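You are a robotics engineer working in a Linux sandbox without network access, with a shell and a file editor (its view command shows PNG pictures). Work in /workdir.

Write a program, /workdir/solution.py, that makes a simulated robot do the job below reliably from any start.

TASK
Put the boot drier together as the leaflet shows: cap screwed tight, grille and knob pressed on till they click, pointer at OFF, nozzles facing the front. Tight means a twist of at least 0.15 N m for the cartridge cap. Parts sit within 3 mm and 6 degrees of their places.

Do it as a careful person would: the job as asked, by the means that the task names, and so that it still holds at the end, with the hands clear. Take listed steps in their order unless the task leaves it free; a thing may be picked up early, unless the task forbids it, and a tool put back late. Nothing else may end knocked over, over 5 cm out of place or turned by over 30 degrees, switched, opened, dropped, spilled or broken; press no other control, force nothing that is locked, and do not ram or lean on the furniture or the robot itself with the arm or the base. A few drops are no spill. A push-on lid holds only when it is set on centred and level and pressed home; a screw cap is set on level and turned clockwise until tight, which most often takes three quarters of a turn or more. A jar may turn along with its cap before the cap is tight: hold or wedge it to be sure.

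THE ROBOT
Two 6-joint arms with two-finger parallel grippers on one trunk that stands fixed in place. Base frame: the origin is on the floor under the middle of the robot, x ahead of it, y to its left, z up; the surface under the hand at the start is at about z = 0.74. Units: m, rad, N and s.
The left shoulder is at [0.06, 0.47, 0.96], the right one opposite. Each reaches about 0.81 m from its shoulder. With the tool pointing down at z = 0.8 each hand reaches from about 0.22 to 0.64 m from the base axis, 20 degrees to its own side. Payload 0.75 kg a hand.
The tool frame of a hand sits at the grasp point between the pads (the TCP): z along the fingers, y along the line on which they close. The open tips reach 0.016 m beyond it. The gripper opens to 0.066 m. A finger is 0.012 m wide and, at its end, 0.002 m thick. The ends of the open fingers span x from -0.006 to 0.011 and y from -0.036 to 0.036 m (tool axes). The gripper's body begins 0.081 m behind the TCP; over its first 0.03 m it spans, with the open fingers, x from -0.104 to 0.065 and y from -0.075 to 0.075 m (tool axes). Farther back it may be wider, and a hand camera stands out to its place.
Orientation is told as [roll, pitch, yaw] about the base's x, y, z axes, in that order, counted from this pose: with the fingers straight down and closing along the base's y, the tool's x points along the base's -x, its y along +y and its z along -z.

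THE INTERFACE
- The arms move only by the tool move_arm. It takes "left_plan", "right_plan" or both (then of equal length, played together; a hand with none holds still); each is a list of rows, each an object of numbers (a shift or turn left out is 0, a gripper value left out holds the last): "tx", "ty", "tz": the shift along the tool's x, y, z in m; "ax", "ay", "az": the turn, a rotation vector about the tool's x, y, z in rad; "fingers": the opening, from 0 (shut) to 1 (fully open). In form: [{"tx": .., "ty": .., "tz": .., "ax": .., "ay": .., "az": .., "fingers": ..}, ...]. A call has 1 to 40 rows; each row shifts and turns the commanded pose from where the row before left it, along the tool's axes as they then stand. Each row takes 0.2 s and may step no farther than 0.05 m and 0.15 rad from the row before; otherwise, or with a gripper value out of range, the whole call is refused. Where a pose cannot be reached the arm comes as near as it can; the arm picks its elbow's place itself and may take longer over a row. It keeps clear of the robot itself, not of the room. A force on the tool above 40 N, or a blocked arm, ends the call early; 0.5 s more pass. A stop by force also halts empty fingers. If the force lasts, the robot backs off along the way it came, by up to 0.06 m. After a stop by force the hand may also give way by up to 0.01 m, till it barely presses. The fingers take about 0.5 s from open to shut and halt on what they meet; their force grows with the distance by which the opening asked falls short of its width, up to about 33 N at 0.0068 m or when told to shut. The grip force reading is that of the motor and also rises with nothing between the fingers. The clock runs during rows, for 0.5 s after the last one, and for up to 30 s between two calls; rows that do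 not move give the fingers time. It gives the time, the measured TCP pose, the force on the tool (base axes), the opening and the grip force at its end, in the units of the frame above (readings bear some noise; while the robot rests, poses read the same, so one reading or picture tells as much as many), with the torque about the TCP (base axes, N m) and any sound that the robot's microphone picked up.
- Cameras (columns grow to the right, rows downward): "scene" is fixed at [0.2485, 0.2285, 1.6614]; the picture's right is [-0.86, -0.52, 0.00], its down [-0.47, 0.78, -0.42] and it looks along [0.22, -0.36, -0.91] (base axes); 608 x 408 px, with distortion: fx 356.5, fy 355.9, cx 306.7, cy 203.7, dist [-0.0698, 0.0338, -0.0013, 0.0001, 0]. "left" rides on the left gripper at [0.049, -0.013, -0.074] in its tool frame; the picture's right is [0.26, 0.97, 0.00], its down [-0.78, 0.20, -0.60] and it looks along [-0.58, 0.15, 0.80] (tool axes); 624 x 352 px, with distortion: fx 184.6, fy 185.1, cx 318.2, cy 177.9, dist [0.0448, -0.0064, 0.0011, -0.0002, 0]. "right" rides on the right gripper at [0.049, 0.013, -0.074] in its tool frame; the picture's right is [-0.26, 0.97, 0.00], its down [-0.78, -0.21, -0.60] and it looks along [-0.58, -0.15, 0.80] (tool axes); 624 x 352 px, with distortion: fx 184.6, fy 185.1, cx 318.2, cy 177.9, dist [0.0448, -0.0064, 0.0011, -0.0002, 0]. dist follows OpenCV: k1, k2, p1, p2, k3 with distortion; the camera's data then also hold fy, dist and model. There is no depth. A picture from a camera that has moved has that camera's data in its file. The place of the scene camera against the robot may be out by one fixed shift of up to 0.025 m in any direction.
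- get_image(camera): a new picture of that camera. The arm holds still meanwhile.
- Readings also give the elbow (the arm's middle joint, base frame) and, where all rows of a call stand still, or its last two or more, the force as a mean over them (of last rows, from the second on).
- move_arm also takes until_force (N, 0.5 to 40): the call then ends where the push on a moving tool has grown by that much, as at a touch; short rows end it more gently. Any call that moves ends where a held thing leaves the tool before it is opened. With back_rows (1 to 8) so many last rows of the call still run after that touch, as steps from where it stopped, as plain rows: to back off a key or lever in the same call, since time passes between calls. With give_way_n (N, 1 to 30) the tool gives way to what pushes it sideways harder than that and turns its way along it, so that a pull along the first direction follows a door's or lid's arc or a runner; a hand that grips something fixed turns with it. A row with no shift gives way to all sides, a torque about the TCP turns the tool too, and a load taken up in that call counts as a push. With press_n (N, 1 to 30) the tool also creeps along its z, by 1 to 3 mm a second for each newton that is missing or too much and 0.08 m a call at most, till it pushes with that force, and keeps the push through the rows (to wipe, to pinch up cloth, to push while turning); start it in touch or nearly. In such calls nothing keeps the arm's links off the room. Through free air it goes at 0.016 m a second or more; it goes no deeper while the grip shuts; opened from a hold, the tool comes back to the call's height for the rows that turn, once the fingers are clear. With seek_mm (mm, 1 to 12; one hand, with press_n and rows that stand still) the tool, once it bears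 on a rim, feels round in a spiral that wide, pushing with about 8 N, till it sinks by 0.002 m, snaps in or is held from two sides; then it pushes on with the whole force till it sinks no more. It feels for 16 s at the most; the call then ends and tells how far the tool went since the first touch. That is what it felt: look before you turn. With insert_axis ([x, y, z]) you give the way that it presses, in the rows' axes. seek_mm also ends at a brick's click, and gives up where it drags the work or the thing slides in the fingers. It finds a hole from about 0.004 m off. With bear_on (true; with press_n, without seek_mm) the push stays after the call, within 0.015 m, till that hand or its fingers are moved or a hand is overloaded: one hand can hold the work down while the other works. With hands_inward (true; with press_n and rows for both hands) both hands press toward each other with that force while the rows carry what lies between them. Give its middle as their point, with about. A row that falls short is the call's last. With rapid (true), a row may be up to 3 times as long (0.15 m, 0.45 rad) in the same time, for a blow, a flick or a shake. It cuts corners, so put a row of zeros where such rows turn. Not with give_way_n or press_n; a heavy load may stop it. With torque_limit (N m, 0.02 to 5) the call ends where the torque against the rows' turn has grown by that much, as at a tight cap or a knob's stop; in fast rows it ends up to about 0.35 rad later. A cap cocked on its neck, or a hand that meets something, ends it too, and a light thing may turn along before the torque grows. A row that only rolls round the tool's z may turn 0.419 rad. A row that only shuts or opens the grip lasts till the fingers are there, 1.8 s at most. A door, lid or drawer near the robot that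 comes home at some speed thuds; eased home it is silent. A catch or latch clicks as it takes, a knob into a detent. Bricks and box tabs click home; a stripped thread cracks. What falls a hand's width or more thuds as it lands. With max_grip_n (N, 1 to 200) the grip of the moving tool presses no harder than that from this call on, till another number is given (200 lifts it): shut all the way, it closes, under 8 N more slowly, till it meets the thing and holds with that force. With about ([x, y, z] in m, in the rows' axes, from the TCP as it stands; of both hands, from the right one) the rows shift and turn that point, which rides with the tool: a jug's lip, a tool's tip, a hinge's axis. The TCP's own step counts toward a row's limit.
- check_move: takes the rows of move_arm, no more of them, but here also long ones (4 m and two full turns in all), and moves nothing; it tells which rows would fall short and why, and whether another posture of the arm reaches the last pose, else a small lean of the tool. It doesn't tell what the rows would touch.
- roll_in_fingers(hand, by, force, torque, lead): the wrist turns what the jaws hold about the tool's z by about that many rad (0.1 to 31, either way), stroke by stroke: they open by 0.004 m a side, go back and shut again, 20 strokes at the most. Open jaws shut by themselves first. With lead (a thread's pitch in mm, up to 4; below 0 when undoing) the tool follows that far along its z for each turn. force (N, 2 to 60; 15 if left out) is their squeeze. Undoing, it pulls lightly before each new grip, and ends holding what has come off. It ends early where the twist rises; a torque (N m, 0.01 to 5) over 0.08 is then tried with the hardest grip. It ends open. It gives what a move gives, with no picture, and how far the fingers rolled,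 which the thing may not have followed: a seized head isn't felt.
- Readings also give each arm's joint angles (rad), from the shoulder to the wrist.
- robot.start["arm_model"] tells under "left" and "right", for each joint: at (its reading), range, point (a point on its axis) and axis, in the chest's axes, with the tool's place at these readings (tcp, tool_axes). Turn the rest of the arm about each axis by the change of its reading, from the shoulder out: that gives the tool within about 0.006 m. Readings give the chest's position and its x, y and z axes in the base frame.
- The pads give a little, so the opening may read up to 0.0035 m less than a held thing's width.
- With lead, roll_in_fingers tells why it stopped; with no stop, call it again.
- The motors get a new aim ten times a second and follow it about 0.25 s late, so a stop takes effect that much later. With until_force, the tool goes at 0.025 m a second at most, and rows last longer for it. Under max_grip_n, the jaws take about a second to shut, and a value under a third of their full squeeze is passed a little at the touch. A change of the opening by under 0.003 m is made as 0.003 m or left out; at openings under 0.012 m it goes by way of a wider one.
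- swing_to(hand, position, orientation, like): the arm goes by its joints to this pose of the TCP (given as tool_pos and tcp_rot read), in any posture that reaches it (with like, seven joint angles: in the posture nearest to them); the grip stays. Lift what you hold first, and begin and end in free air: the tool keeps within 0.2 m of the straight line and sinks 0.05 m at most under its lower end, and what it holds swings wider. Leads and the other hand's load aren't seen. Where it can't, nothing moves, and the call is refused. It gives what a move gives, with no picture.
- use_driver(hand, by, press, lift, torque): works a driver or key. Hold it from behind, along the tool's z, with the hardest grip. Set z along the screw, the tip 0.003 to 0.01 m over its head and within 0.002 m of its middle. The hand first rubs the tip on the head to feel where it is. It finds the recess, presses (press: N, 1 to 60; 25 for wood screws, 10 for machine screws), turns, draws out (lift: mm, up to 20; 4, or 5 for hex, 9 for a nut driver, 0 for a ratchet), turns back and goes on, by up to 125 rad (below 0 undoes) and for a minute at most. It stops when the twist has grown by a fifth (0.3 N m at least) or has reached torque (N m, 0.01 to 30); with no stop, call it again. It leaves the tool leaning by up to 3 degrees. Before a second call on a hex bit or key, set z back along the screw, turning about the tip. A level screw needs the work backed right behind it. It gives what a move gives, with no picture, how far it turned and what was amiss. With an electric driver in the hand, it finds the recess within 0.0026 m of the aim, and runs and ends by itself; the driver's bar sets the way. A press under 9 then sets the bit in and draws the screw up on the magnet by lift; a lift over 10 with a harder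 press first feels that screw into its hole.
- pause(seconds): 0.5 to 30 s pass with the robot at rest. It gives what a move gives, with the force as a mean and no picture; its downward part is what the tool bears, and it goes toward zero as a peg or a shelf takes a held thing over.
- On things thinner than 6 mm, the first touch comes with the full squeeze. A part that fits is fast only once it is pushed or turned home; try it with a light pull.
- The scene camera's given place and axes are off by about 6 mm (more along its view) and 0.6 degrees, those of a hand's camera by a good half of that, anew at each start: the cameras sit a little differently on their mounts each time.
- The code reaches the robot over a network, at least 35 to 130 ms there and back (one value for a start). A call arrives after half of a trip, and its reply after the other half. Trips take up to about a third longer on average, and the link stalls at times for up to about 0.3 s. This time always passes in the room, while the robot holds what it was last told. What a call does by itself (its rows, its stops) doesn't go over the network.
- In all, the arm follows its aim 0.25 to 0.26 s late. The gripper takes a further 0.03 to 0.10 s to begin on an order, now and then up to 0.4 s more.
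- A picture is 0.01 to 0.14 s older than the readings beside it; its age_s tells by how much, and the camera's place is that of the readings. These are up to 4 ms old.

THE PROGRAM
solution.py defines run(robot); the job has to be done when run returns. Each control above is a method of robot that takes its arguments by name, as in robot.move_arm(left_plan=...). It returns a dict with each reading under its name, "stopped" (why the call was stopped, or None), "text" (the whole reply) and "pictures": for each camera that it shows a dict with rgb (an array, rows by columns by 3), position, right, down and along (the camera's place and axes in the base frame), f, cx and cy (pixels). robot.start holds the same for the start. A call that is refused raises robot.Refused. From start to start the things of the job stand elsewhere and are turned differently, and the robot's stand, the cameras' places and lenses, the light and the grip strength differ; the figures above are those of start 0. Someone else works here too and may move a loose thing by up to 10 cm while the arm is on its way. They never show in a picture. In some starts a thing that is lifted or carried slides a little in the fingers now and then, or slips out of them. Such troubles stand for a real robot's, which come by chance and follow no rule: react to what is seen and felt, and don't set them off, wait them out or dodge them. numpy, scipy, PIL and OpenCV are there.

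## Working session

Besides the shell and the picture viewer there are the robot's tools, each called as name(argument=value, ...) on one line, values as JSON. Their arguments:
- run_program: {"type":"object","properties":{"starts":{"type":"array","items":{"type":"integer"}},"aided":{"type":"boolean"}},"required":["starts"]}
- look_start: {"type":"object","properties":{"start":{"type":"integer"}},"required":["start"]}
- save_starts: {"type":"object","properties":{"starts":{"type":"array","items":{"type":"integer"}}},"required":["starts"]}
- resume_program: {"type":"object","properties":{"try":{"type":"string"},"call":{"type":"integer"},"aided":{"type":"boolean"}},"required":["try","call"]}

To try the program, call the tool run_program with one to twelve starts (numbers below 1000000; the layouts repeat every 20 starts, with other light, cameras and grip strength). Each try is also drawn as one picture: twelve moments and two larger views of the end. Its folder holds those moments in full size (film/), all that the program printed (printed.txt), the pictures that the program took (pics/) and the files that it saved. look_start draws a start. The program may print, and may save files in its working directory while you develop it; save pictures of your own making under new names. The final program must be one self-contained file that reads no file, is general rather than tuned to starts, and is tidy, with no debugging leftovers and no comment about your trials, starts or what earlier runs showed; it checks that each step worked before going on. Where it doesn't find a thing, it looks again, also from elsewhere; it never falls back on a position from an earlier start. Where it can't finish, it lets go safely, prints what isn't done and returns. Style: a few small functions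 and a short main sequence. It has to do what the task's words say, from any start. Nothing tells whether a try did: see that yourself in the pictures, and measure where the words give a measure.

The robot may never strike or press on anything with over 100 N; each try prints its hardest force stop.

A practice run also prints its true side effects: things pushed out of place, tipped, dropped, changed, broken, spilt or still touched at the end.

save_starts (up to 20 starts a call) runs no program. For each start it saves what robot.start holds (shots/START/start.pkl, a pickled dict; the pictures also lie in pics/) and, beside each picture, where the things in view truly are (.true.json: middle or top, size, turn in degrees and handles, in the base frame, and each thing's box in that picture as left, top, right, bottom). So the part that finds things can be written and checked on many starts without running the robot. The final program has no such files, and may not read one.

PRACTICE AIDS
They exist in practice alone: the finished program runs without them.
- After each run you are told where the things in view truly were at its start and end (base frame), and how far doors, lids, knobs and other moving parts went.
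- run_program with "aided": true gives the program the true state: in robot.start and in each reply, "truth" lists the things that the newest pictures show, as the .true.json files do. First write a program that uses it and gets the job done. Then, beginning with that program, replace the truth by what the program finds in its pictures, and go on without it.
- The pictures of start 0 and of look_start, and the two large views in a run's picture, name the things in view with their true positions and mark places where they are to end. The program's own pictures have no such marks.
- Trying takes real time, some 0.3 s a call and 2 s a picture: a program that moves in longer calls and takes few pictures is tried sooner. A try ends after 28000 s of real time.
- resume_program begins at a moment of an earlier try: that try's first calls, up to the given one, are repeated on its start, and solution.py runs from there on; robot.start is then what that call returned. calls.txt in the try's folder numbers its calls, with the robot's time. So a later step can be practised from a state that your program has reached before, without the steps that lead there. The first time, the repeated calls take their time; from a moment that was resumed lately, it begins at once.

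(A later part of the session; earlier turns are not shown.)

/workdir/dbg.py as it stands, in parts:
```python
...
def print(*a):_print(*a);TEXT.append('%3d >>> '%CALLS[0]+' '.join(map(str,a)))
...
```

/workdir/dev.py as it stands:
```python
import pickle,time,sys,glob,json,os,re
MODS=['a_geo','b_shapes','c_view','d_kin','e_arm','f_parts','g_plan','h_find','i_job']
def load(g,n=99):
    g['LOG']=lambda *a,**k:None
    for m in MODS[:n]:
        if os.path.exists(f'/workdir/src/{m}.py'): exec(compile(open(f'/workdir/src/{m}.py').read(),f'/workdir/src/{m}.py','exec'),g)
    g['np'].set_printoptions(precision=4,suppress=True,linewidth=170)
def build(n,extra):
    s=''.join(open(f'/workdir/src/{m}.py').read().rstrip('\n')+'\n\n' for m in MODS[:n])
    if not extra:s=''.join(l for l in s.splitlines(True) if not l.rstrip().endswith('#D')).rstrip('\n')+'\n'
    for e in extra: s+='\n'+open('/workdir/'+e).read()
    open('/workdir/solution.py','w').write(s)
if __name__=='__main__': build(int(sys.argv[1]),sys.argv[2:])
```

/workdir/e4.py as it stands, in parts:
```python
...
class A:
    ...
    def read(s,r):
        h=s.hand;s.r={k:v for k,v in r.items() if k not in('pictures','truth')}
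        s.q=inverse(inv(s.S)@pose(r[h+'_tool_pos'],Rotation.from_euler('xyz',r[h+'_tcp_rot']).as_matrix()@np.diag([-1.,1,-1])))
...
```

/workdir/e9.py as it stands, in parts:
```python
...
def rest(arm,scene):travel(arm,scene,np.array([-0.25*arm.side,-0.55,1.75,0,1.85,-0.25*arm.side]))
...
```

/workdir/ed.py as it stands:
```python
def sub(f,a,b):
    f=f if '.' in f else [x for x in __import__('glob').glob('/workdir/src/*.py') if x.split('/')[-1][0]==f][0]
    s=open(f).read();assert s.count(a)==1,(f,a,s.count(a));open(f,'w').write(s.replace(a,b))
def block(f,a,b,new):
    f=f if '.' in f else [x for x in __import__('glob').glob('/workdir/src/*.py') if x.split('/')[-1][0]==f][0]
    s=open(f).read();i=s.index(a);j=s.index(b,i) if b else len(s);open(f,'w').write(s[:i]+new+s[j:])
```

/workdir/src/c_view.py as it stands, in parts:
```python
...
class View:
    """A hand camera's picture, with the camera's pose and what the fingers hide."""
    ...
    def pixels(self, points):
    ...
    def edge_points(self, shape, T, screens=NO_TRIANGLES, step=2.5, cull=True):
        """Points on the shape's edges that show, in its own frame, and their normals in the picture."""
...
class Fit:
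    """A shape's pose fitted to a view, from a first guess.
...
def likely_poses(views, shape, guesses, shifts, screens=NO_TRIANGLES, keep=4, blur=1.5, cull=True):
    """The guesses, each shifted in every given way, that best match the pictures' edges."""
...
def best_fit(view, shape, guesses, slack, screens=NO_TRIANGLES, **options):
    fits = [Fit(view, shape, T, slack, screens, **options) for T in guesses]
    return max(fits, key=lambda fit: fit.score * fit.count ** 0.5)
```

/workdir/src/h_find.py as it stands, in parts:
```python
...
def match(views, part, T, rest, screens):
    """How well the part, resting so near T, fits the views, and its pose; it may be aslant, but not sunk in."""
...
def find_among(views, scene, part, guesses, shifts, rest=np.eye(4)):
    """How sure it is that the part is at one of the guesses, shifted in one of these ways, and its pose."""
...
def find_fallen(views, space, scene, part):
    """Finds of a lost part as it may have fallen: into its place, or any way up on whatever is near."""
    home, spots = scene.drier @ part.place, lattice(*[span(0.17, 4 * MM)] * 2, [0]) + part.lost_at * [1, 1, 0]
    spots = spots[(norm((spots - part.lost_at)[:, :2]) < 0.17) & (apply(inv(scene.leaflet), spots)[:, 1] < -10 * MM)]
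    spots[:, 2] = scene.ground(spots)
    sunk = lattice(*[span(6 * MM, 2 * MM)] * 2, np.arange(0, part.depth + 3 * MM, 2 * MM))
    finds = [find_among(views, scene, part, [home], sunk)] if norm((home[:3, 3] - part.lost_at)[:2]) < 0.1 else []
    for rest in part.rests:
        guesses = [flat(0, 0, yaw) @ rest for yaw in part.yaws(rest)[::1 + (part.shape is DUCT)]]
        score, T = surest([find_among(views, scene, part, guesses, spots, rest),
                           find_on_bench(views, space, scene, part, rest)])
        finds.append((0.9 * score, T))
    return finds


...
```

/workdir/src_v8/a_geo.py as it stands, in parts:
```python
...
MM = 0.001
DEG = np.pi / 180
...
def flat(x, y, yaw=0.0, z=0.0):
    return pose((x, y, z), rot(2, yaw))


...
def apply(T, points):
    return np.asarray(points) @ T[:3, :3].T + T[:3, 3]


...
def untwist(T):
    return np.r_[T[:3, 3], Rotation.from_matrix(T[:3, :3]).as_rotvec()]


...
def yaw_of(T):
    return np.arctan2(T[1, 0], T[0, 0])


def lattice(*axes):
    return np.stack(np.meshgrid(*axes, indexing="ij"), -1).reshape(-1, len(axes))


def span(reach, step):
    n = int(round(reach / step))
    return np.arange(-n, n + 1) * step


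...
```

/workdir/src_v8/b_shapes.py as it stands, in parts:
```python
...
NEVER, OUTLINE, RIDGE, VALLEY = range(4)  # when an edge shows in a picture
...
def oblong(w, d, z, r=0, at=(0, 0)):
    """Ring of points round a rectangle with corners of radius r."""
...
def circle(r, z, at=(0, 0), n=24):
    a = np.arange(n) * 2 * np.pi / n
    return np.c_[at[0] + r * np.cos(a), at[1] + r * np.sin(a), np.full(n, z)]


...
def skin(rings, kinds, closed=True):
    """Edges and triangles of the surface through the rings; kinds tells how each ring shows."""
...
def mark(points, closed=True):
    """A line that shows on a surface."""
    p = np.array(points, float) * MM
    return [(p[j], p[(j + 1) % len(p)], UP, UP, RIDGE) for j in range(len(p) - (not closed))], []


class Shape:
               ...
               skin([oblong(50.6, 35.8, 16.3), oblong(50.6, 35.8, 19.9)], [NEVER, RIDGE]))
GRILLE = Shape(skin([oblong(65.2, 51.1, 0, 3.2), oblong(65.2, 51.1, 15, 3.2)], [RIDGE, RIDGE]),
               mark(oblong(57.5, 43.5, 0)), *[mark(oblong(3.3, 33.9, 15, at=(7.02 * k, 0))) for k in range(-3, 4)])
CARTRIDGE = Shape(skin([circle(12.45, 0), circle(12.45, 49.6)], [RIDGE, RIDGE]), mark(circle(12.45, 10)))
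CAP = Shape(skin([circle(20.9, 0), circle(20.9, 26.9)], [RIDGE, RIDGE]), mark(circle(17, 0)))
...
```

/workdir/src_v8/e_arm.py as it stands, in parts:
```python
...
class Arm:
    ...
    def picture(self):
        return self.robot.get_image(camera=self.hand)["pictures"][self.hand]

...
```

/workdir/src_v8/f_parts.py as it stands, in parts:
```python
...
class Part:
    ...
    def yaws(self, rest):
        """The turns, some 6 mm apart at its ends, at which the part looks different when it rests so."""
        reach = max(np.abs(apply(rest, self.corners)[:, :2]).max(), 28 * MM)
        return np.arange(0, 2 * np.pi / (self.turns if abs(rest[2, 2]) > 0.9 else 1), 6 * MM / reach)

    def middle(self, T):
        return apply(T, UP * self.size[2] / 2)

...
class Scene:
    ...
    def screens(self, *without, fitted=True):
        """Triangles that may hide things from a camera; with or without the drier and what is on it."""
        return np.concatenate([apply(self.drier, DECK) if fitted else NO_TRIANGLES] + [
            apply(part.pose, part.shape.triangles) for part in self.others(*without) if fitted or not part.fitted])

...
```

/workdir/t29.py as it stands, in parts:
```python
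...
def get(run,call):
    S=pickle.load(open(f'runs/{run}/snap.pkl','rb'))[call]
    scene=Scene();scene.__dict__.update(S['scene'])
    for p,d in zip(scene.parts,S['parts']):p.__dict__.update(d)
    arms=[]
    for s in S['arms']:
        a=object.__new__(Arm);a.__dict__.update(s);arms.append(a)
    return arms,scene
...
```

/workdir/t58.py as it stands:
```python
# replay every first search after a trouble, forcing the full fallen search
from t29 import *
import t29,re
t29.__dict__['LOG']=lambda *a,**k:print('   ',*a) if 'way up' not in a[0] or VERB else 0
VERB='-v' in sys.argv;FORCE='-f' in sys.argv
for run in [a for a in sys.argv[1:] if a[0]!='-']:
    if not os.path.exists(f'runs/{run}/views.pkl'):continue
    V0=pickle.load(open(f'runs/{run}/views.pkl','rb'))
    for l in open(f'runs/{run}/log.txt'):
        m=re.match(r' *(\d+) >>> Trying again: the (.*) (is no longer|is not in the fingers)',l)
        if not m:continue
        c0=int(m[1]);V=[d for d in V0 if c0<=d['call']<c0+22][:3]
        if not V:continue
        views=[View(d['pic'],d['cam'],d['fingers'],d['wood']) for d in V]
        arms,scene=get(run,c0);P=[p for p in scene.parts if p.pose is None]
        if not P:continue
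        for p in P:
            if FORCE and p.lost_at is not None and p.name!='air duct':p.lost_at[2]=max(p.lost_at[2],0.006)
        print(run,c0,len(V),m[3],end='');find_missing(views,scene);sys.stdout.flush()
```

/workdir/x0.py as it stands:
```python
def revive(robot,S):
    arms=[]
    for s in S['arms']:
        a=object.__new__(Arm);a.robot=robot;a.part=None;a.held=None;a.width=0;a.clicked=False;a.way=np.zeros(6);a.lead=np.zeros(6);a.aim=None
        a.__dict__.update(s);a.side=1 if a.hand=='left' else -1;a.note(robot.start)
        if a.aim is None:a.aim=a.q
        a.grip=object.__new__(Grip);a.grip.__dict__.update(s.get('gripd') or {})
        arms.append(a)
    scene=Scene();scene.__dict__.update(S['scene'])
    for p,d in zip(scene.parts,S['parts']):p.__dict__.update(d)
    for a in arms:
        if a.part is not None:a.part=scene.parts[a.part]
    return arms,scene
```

```bash
cd /workdir; cat > e34.py <<'E'
from ed import *
block('b','GRILLE = ','CARTRIDGE =','''GRILLE = Shape(skin([oblong(57.5, 43.5, 12.5, 0.1), oblong(57.5, 43.5, 0, 0.1), oblong(65.2, 51.1, 0, 3.2),
                     oblong(65.2, 51.1, 15, 3.2)], [NEVER, RIDGE, RIDGE, RIDGE]),
               *[mark(oblong(3.3, 33.9, z, at=(7.02 * k, 0))) for k in range(-3, 4) for z in (12.5, 15)])
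''')
sub('h','''        finds.append((0.9 * score, T))
''','''        doubtful = rest[2, 2] < -0.9 and score < 0.72  # a plain underside is easily matched
        finds.append((0 if doubtful else 0.9 * score, T))
''')
E
python3 e34.py;  export OMP_NUM_THREADS=1; (timeout 570 python3 t58.py -v -f 029_start161 033_start197 > o1.txt 2>&1 & timeout 570 python3 t58.py -v -f 032_start186 032_start187 028_start147 029_start150 > o2.txt 2>&1; wait); cat o1.txt o2.txt | cut -c1-190 | sed 's/is not in the fingers/drop/; s/is no longer/moved/; s/  */ /g'
```

```text
029_start161 93 3 drop way up [ 0. 0. 100.] [(0.75, 260), (0.71, 244), (0.89, 70)]
 way up [ 0. 0. 100.] [(0.75, 260), (0.71, 244), (0.89, 70)]
 way up [ -1. 1. -100.] [(0.95, 326), (0.9, 294), (0.92, 100)]
 find grille 0.82 [-215. 11. 8. -1. 1. -100.] [71 64 48 81]
029_start161 106 2 moved way up [ 0. -0. 100.] [(0.74, 287), (0.76, 257)]
 way up [ 0. -0. 100.] [(0.74, 287), (0.76, 257)]
 way up [ -4. -1. -100.] [(0.91, 356), (0.94, 327)]
 find grille 0.82 [-216. 11. 7. -4. -1. -100.] [67 61 72 82]
029_start161 399 2 moved way up [ -0. 0. 100.] [(0.67, 268), (0.66, 294)]
 way up [ -0. 0. 100.] [(0.67, 268), (0.66, 294)]
 way up [ -1. -1. -100.] [(0.9, 332), (0.89, 366)]
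 find grille 0.80 [-198. -25. 9. -1. -1. -100.] [60 54 65 79]
033_start197 172 3 drop find drip catcher 0.47 [186. -22. 9. 0. -0. 100.] [47 47 37 0]
033_start197 326 3 drop way up [ -0. -0. 100.] [(0.68, 473), (0.74, 376), (0.59, 297)]
 way up [ -0. -0. 100.] [(0.68, 473), (0.74, 376), (0.59, 297)]
 find brace 0.66 [ 50. -134. 8. -0. -0. 100.] [66 59]
032_start186 37 3 moved way up [ 0. -0. 100.] [(0.8, 194), (0.77, 144), (0.71, 144)]
 way up [ 0. -0. 100.] [(0.8, 194), (0.77, 144), (0.71, 144)]
 find filter 0.73 [-213. -107. 10. 0. -0. 100.] [72 65 46 0]
032_start186 60 3 drop way up [ 0. 0. 100.] [(0.9, 312), (0.95, 321), (0.84, 288)]
 way up [ 0. 0. 100.] [(0.9, 312), (0.95, 321), (0.84, 288)]
 find grille 0.89 [-211. 1. 8. 0. 0. 100.] [89 80 61 0]
032_start187 72 3 drop way up [ 0. -0. 100.] [(0.96, 291), (0.94, 289), (0.87, 281)]
 way up [ 0. -0. 100.] [(0.96, 291), (0.94, 289), (0.87, 281)]
 find grille 0.91 [-167. -131. 8. 0. -0. 100.] [91 82 59 0]
032_start187 236 3 drop way up [ -0. -0. 100.] [(0.32, 109), (0.42, 64)]
 way up [ -0. 0. 100.] [(0.35, 102), (0.34, 67)]
 way up [100. -1. -7.] [(0.41, 96), (0.46, 59)]
 way up [ 4. -1. -100.] [(0.79, 100), (0.79, 59)]
 find knob 0.68 [ 181. -103. 10. 4. -1. -100.] [33 0 31 37 68]
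028_start147 82 2 moved way up [ 0. -0. 100.] [(0.96, 243), (0.93, 270)]
 way up [ 0. -0. 100.] [(0.96, 244), (0.93, 270)]
 find grille 0.92 [-223. -118. 8. 0. -0. 100.] [92 83 54 0]
029_start150 46 2 drop way up [ -0. -0. 100.] [(0.89, 184), (0.78, 166)]
 way up [ -0. -0. 100.] [(0.89, 184), (0.78, 166)]
 find filter 0.81 [-177. -127. 10. -0. -0. 100.] [80 72 56 0]
029_start150 86 2 drop way up [-13. -10. 99.] [(0.88, 397), (0.92, 141)]
 find grille 0.79 [-36. 34. 74. -13. -10. 99.] [58 56 78 55 0]
029_start150 132 2 drop way up [-69. -73. -1.] [(0.85, 89), (0.9, 86)]
 find cartridge 0.75 [-59. 7. 75. -69. -73. -1.] [18 0 38 74 0]
```

```bash
cd /workdir; cat > t63.py <<'E'
from t29 import *
out=[]
for run,c0,xy in(('033_start197',172,(0.187,-0.024)),('033_start194',184,(0.194,-0.025))):
    V=[d for d in pickle.load(open(f'runs/{run}/views.pkl','rb')) if d['call']>c0][:3];arms,scene=get(run,c0);part=scene.parts[4]
    views=[View(d['pic'],d['cam'],d['fingers'],d['wood']) for d in V];screens=scene.screens(part)
    s,T=find_among(views,scene,part,[flat(*xy,y) for y in part.yaws(np.eye(4))],lattice(span(.012,.002),span(.012,.002),[0]));print(s,T[:3,3],yaw_of(T)/DEG)
    row=[];row2=[]
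    for v in views:
        f=Fit(v,part.shape,T,[2*MM]*3+[0.01]*3,screens);print('  ',f.score,f.count)
        c=v.pixels(part.middle(T));K=4;M=np.float32([[K,0,200-K*c[0]+0],[0,K,150-K*c[1]+0]])
        im=cv2.warpAffine(np.asarray(v.picture['rgb']),M,(400,300),flags=cv2.INTER_CUBIC);row.append(im.copy());pts,_=v.edge_points(part.shape,f.pose,screens)
        for u in v.pixels(apply(f.pose,pts)):cv2.circle(im,tuple(np.rint(M@np.r_[u,1]).astype(int)),1,(255,0,255),-1)
        row2.append(im)
    out+=[np.hstack(row),np.hstack(row2)]
cv2.imwrite('v/a.png',np.vstack(out)[...,::-1])
E
OMP_NUM_THREADS=1 python3 t63.py
```

```text
0.5229094616095467 [ 0.1844 -0.0215  0.0001] 82.93862733048556
   0.5110280042918119 309
   0.5658710336498814 219
   0.4785927936506014 224
0.5469893778682899 [ 0.1961 -0.0234 -0.    ] 177.64414531215687
   0.6660028873117566 243
   0.7529077640544992 100
   0.5251733836324326 137
```

View /workdir/v/a.png

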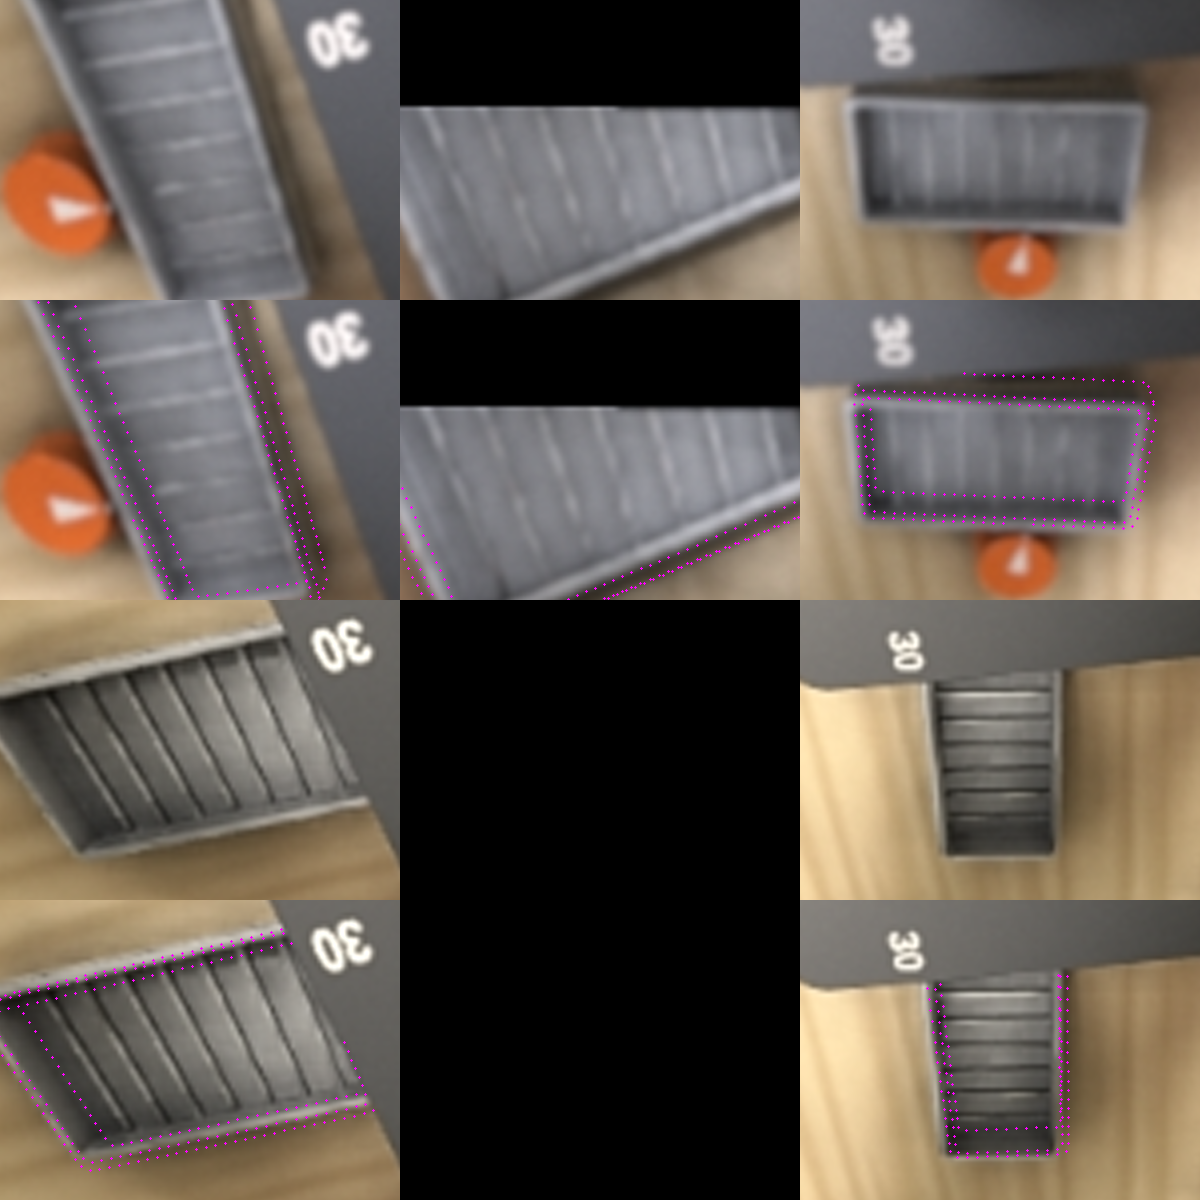

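```bash
cd /workdir; cat > t64.py <<'E'
from t29 import *
for run,c0,xy,yaw in(('033_start197',172,(0.187,-0.024),83),('033_start194',184,(0.194,-0.025),177)):
    V=[d for d in pickle.load(open(f'runs/{run}/views.pkl','rb')) if d['call']>c0][:3];arms,scene=get(run,c0);part=scene.parts[4]
    views=[View(d['pic'],d['cam'],d['fingers'],d['wood']) for d in V];screens=scene.screens(part)
    R=[]
    for dx,dy,dz in lattice(span(.006,.002),span(.006,.002),[0,0.003,0.006]):
        s,T=match(views,part,flat(xy[0]+dx,xy[1]+dy,yaw*DEG,dz),np.eye(4),screens);R.append((round(float(s),2),(T[:3,3]*1000).round(1).tolist(),round(yaw_of(T)/DEG,1)))
    for r in sorted(R)[::-1][:4]:print(r)
    T0=flat(*xy,yaw*DEG)
    for blur in(1.0,1.5,2.5):
        print(blur,[((T[:2,3]*1000).round().tolist(),round(float(match(views,part,T,np.eye(4),screens)[0]),2)) for T in likely_poses(views,part.shape,[T0@flat(0,0,a) for a in span(6*DEG,3*DEG)],lattice(span(.008,.001),span(.008,.001),[0]),screens,keep=4,blur=blur)])
    for v in views:
        f=best_fit(v,part.shape,[flat(xy[0]+dx,xy[1]+dy,yaw*DEG) for dx,dy in lattice(span(.006,.002),span(.006,.002))],[3*MM]*3+[0.02,0.02,0.1],screens);print('  ',round(f.score,2),f.count,untwist(f.pose)*[1000,1000,1000,57,57,57])
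E
OMP_NUM_THREADS=1 python3 t64.py
```

```text
(0.58, [187.1, -21.8, -0.0], np.float64(83.6))
(0.58, [187.0, -23.7, -0.2], np.float64(83.6))
(0.56, [187.2, -20.6, -0.1], np.float64(83.6))
(0.55, [187.9, -20.8, -0.1], np.float64(83.8))
1.0 [([185.0, -23.0], 0.5), ([185.0, -21.0], 0.51), ([187.0, -24.0], 0.58), ([185.0, -19.0], 0.46)]
1.5 [([186.0, -23.0], 0.58), ([185.0, -23.0], 0.5), ([186.0, -22.0], 0.44), ([187.0, -20.0], 0.56)]
2.5 [([186.0, -23.0], 0.58), ([186.0, -23.0], 0.48), ([186.0, -22.0], 0.44), ([186.0, -19.0], 0.45)]
   0.56 300 [186.7189 -24.3324  -0.86     0.274    0.9053  83.0071]
   0.76 206 [187.5788 -23.6844   0.6335  -0.3713  -0.2729  83.3509]
   0.55 225 [186.5248 -20.6022  -0.281   -0.1308   0.3744  83.0223]
(0.71, [196.6, -25.3, -0.0], np.float64(176.0))
(0.71, [195.4, -25.4, 2.2], np.float64(176.1))
(0.69, [196.6, -25.9, -0.1], np.float64(176.1))
(0.69, [195.3, -26.0, 2.1], np.float64(176.1))
1.0 [([194.0, -24.0], 0.52), ([197.0, -25.0], 0.71), ([194.0, -23.0], 0.48), ([198.0, -24.0], 0.54)]
1.5 [([194.0, -24.0], 0.52), ([196.0, -24.0], 0.59), ([194.0, -23.0], 0.48), ([198.0, -24.0], 0.54)]
2.5 [([194.0, -24.0], 0.52), ([196.0, -24.0], 0.59), ([194.0, -23.0], 0.48), ([198.0, -24.0], 0.54)]
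   0.78 249 [197.7098 -25.3323  -0.9253   0.4688  -1.149  175.0619]
   0.83 98 [196.6764 -25.0341  -0.0835   0.9264   0.3589 175.1377]
   0.65 138 [191.4551 -21.5378   3.0275  -0.0417  -0.5901 175.8103]
```

```bash
cd /workdir; cp -r src src_v9; grep -h "^ *[0-9]* leaflet" runs/0{2[4-9],3}*/log.txt | awk '{print $3}' | sort -n | head -12 | tr '\n' ' '; echo; python3 dev.py 9; wc -l solution.py; awk 'length>120{print FILENAME":"NR": "length": "$0}' solution.py; cat > t65.py <<'E'
import ast,re,collections
s=open('solution.py').read();t=ast.parse(s)
names=collections.Counter(re.findall(r'[A-Za-z_]\w*',s))
for n in ast.walk(t):
    if isinstance(n,(ast.FunctionDef,ast.ClassDef)) and names[n.name]<2:print('unused',n.name)
    if isinstance(n,ast.Name) and isinstance(n.ctx,ast.Store) and names[n.id]<2:print('unused',n.id)
    if isinstance(n,ast.Attribute) and isinstance(n.ctx,ast.Store) and len(re.findall(r'\.'+n.attr+r'\b',s))<2:print('unused attr',n.attr)
for f in ast.walk(t):
    if isinstance(f,ast.FunctionDef):
        st={x.id for x in ast.walk(f) if isinstance(x,ast.Name) and isinstance(x.ctx,ast.Store)}|{a.arg for a in f.args.args+f.args.kwonlyargs}
        ld={x.id for x in ast.walk(f) if isinstance(x,ast.Name) and isinstance(x.ctx,ast.Load)}
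        if st-ld-{'_','self'}:print(f.name,'unused',st-ld-{'_','self'})
        if f.end_lineno-f.lineno>24:print(f.name,f.end_lineno-f.lineno+1,'lines')
import builtins
g={x.name for x in t.body if isinstance(x,(ast.FunctionDef,ast.ClassDef))}|{x.id for x in ast.walk(t) if isinstance(x,ast.Name) and isinstance(x.ctx,ast.Store)}|{a.arg for x in ast.walk(t) if isinstance(x,ast.arguments) for a in x.args+x.kwonlyargs+[x.vararg,x.kwarg] if a}|{x.name for x in ast.walk(t) if isinstance(x,(ast.FunctionDef,ast.ExceptHandler))}|{(a.asname or a.name) for x in ast.walk(t) if isinstance(x,(ast.Import,ast.ImportFrom)) for a in x.names}
print('undefined',{x.id for x in ast.walk(t) if isinstance(x,ast.Name)}-g-set(dir(builtins)))
E
python3 t65.py
```

```text
0.46 0.46 0.46 0.47 0.48 0.49 0.49 0.49 0.49 0.50 0.50 0.50 
1733 solution.py
solution.py:318: 124:             self.maps[blur] = np.array([(cv2.GaussianBlur(m, (0, 0), blur) - cv2.GaussianBlur(m, (0, 0), 10)) * self.clear()
solution.py:1234: 122:             for T in likely_poses(near, part.shape, guesses, lattice(*[span(12 * MM, 2 * MM)] * 2, [0]), screens, keep=2):
unused run
route 31 lines
tour 27 lines
coloured_like unused {'layer'}
undefined set()
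```

```bash
cd /workdir && ls && cat dev.py && cat ed.py && awk 'length>120 {print FILENAME": "FNR": "$0}' src/*.py && wc -l src/*.py solution.py
```

```text
T.pkl
b1.py
b2.py
b3.py
cal0.py
cal1.pkl
dbg.py
dev.py
e1.py
e10.py
e11.py
e12.py
e13.py
e14.py
e15.py
e16.py
e17.py
e18.py
e19.py
e2.py
e20.py
e21.py
e22.py
e23.py
e24.py
e25.py
e26.py
e27.py
e28.py
e29.py
e3.py
e30.py
e31.py
e32.py
e33.py
e34.py
e4.py
e5.py
e6.py
e7.py
e8.py
e9.py
ed.py
f1.py
f2.py
f3.py
fit.py
geo.py
k1.py
k2.py
k3.py
k4.py
kin.py
lg.py
lib0.py
masks0.pkl
mount.pkl
moves0.pkl
moves1.pkl
o1.txt
o2.txt
o3.txt
p1.py
p2.py
pics
plot.py
pm.py
res.py
res0.pkl
res1.pkl
res2.pkl
runs
sab.py
sheet.py
shots
solution.py
src
src_v1
src_v2
src_v3
src_v4
src_v5
src_v6
src_v7
src_v8
src_v9
start0
sv.py
t1.py
t10.py
t11.py
t12.py
t13.py
t14.py
t15.py
t16.py
t17.py
t18.py
t19.py
t2.py
t20.py
t21.py
t22.py
t23.py
t24.py
t25.py
t26.py
t27.py
t28.py
t29.py
t3.py
t30.py
t31.py
t32.py
t33.py
t34.py
t35.py
t36.py
t37.py
t38.py
t39.py
t4.py
t40.py
t41.py
t42.py
t43.py
t44.py
t45.py
t46.py
t47.py
t48.py
t49.py
t5.py
t50.py
t51.py
t52.py
t53.py
t54.py
t55.py
t56.py
t57.py
t58.py
t59.py
t6.py
t60.py
t61.py
t62.py
t63.py
t64.py
t65.py
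t7.py
t8.py
t9.py
truth.py
v
views0.pkl
x0.py
x1.py
x2.py
x3.py
import pickle,time,sys,glob,json,os,re
MODS=['a_geo','b_shapes','c_view','d_kin','e_arm','f_parts','g_plan','h_find','i_job']
def load(g,n=99):
    g['LOG']=lambda *a,**k:None
    for m in MODS[:n]:
        if os.path.exists(f'/workdir/src/{m}.py'): exec(compile(open(f'/workdir/src/{m}.py').read(),f'/workdir/src/{m}.py','exec'),g)
    g['np'].set_printoptions(precision=4,suppress=True,linewidth=170)
def build(n,extra):
    s=''.join(open(f'/workdir/src/{m}.py').read().rstrip('\n')+'\n\n' for m in MODS[:n])
    if not extra:s=''.join(l for l in s.splitlines(True) if not l.rstrip().endswith('#D')).rstrip('\n')+'\n'
    for e in extra: s+='\n'+open('/workdir/'+e).read()
    open('/workdir/solution.py','w').write(s)
if __name__=='__main__': build(int(sys.argv[1]),sys.argv[2:])
def sub(f,a,b):
    f=f if '.' in f else [x for x in __import__('glob').glob('/workdir/src/*.py') if x.split('/')[-1][0]==f][0]
    s=open(f).read();assert s.count(a)==1,(f,a,s.count(a));open(f,'w').write(s.replace(a,b))
def block(f,a,b,new):
    f=f if '.' in f else [x for x in __import__('glob').glob('/workdir/src/*.py') if x.split('/')[-1][0]==f][0]
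    s=open(f).read();i=s.index(a);j=s.index(b,i) if b else len(s);open(f,'w').write(s[:i]+new+s[j:])
src/c_view.py: 100:             self.maps[blur] = np.array([(cv2.GaussianBlur(m, (0, 0), blur) - cv2.GaussianBlur(m, (0, 0), 10)) * self.clear()
src/e_arm.py: 153:         LOG('   stroke %.2f' % (self.q[5] - before), self.tool()[:3, 3] * 1000, self.reply[self.hand + '_torque'], self.reply[self.hand + '_wrist_force'], '%.1f' % (self.opening / MM))  #D
src/g_plan.py: 122:         self.desc = 'angle %d w %.0f h %.0f aside %.0f ahead %.0f lean %.0f open %.0f' % (angle, width / MM, height / MM, aside / MM, ahead / MM, lean / DEG, self.open / MM)  #D
src/h_find.py: 156:             for T in likely_poses(near, part.shape, guesses, lattice(*[span(12 * MM, 2 * MM)] * 2, [0]), screens, keep=2):
src/h_find.py: 224:             LOG('  find', part.name, '%.2f' % score, T is not None and np.r_[part.middle(T) * 1000, T[:3, 2] * 100].round(), (np.array([f[0] for f in finds]) * 100).astype(int), pic=T is not None and len(finds) > 1 and (views[-1], part, T, 'find'))  #D
src/i_job.py: 88:     LOG('   sight %.2f %d' % (fit.score, fit.count), fm(inv(part.pose) @ fit.pose), pic=(view, part, fit.pose, 'sight'))  #D
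src/i_job.py: 105:     LOG('   held %.2f %d' % (fit.score, fit.count), fm(inv(T @ pinch) @ fit.pose @ pinch), 'slid %.2f %d' % (slid.score, slid.count), fm(inv(T @ pinch) @ slid.pose @ pinch), '!SLID' * (slid.score > fit.score + 0.06), pic=(view, arm.part, fit.pose, 'held'))  #D
src/i_job.py: 135:     LOG('   after %.2f %d' % (fit.score, fit.count), fm(inv(home) @ fit.pose), 'other %.2f %d' % (other.score, other.count), fm(inv(home) @ other.pose), pic=(view, part, fit.pose, 'after'))  #D
src/i_job.py: 389:     LOG(part.name, arm.hand, carry.grip.desc, 'cost %.1f' % carry.cost, 'to', np.r_[carry.goal[:3, 3] * 1000, yaw_of(carry.goal) / DEG])  #D
    82 src/a_geo.py
   135 src/b_shapes.py
   189 src/c_view.py
    42 src/d_kin.py
   160 src/e_arm.py
   157 src/f_parts.py
   313 src/g_plan.py
   224 src/h_find.py
   455 src/i_job.py
  1733 solution.py
  3490 total
```

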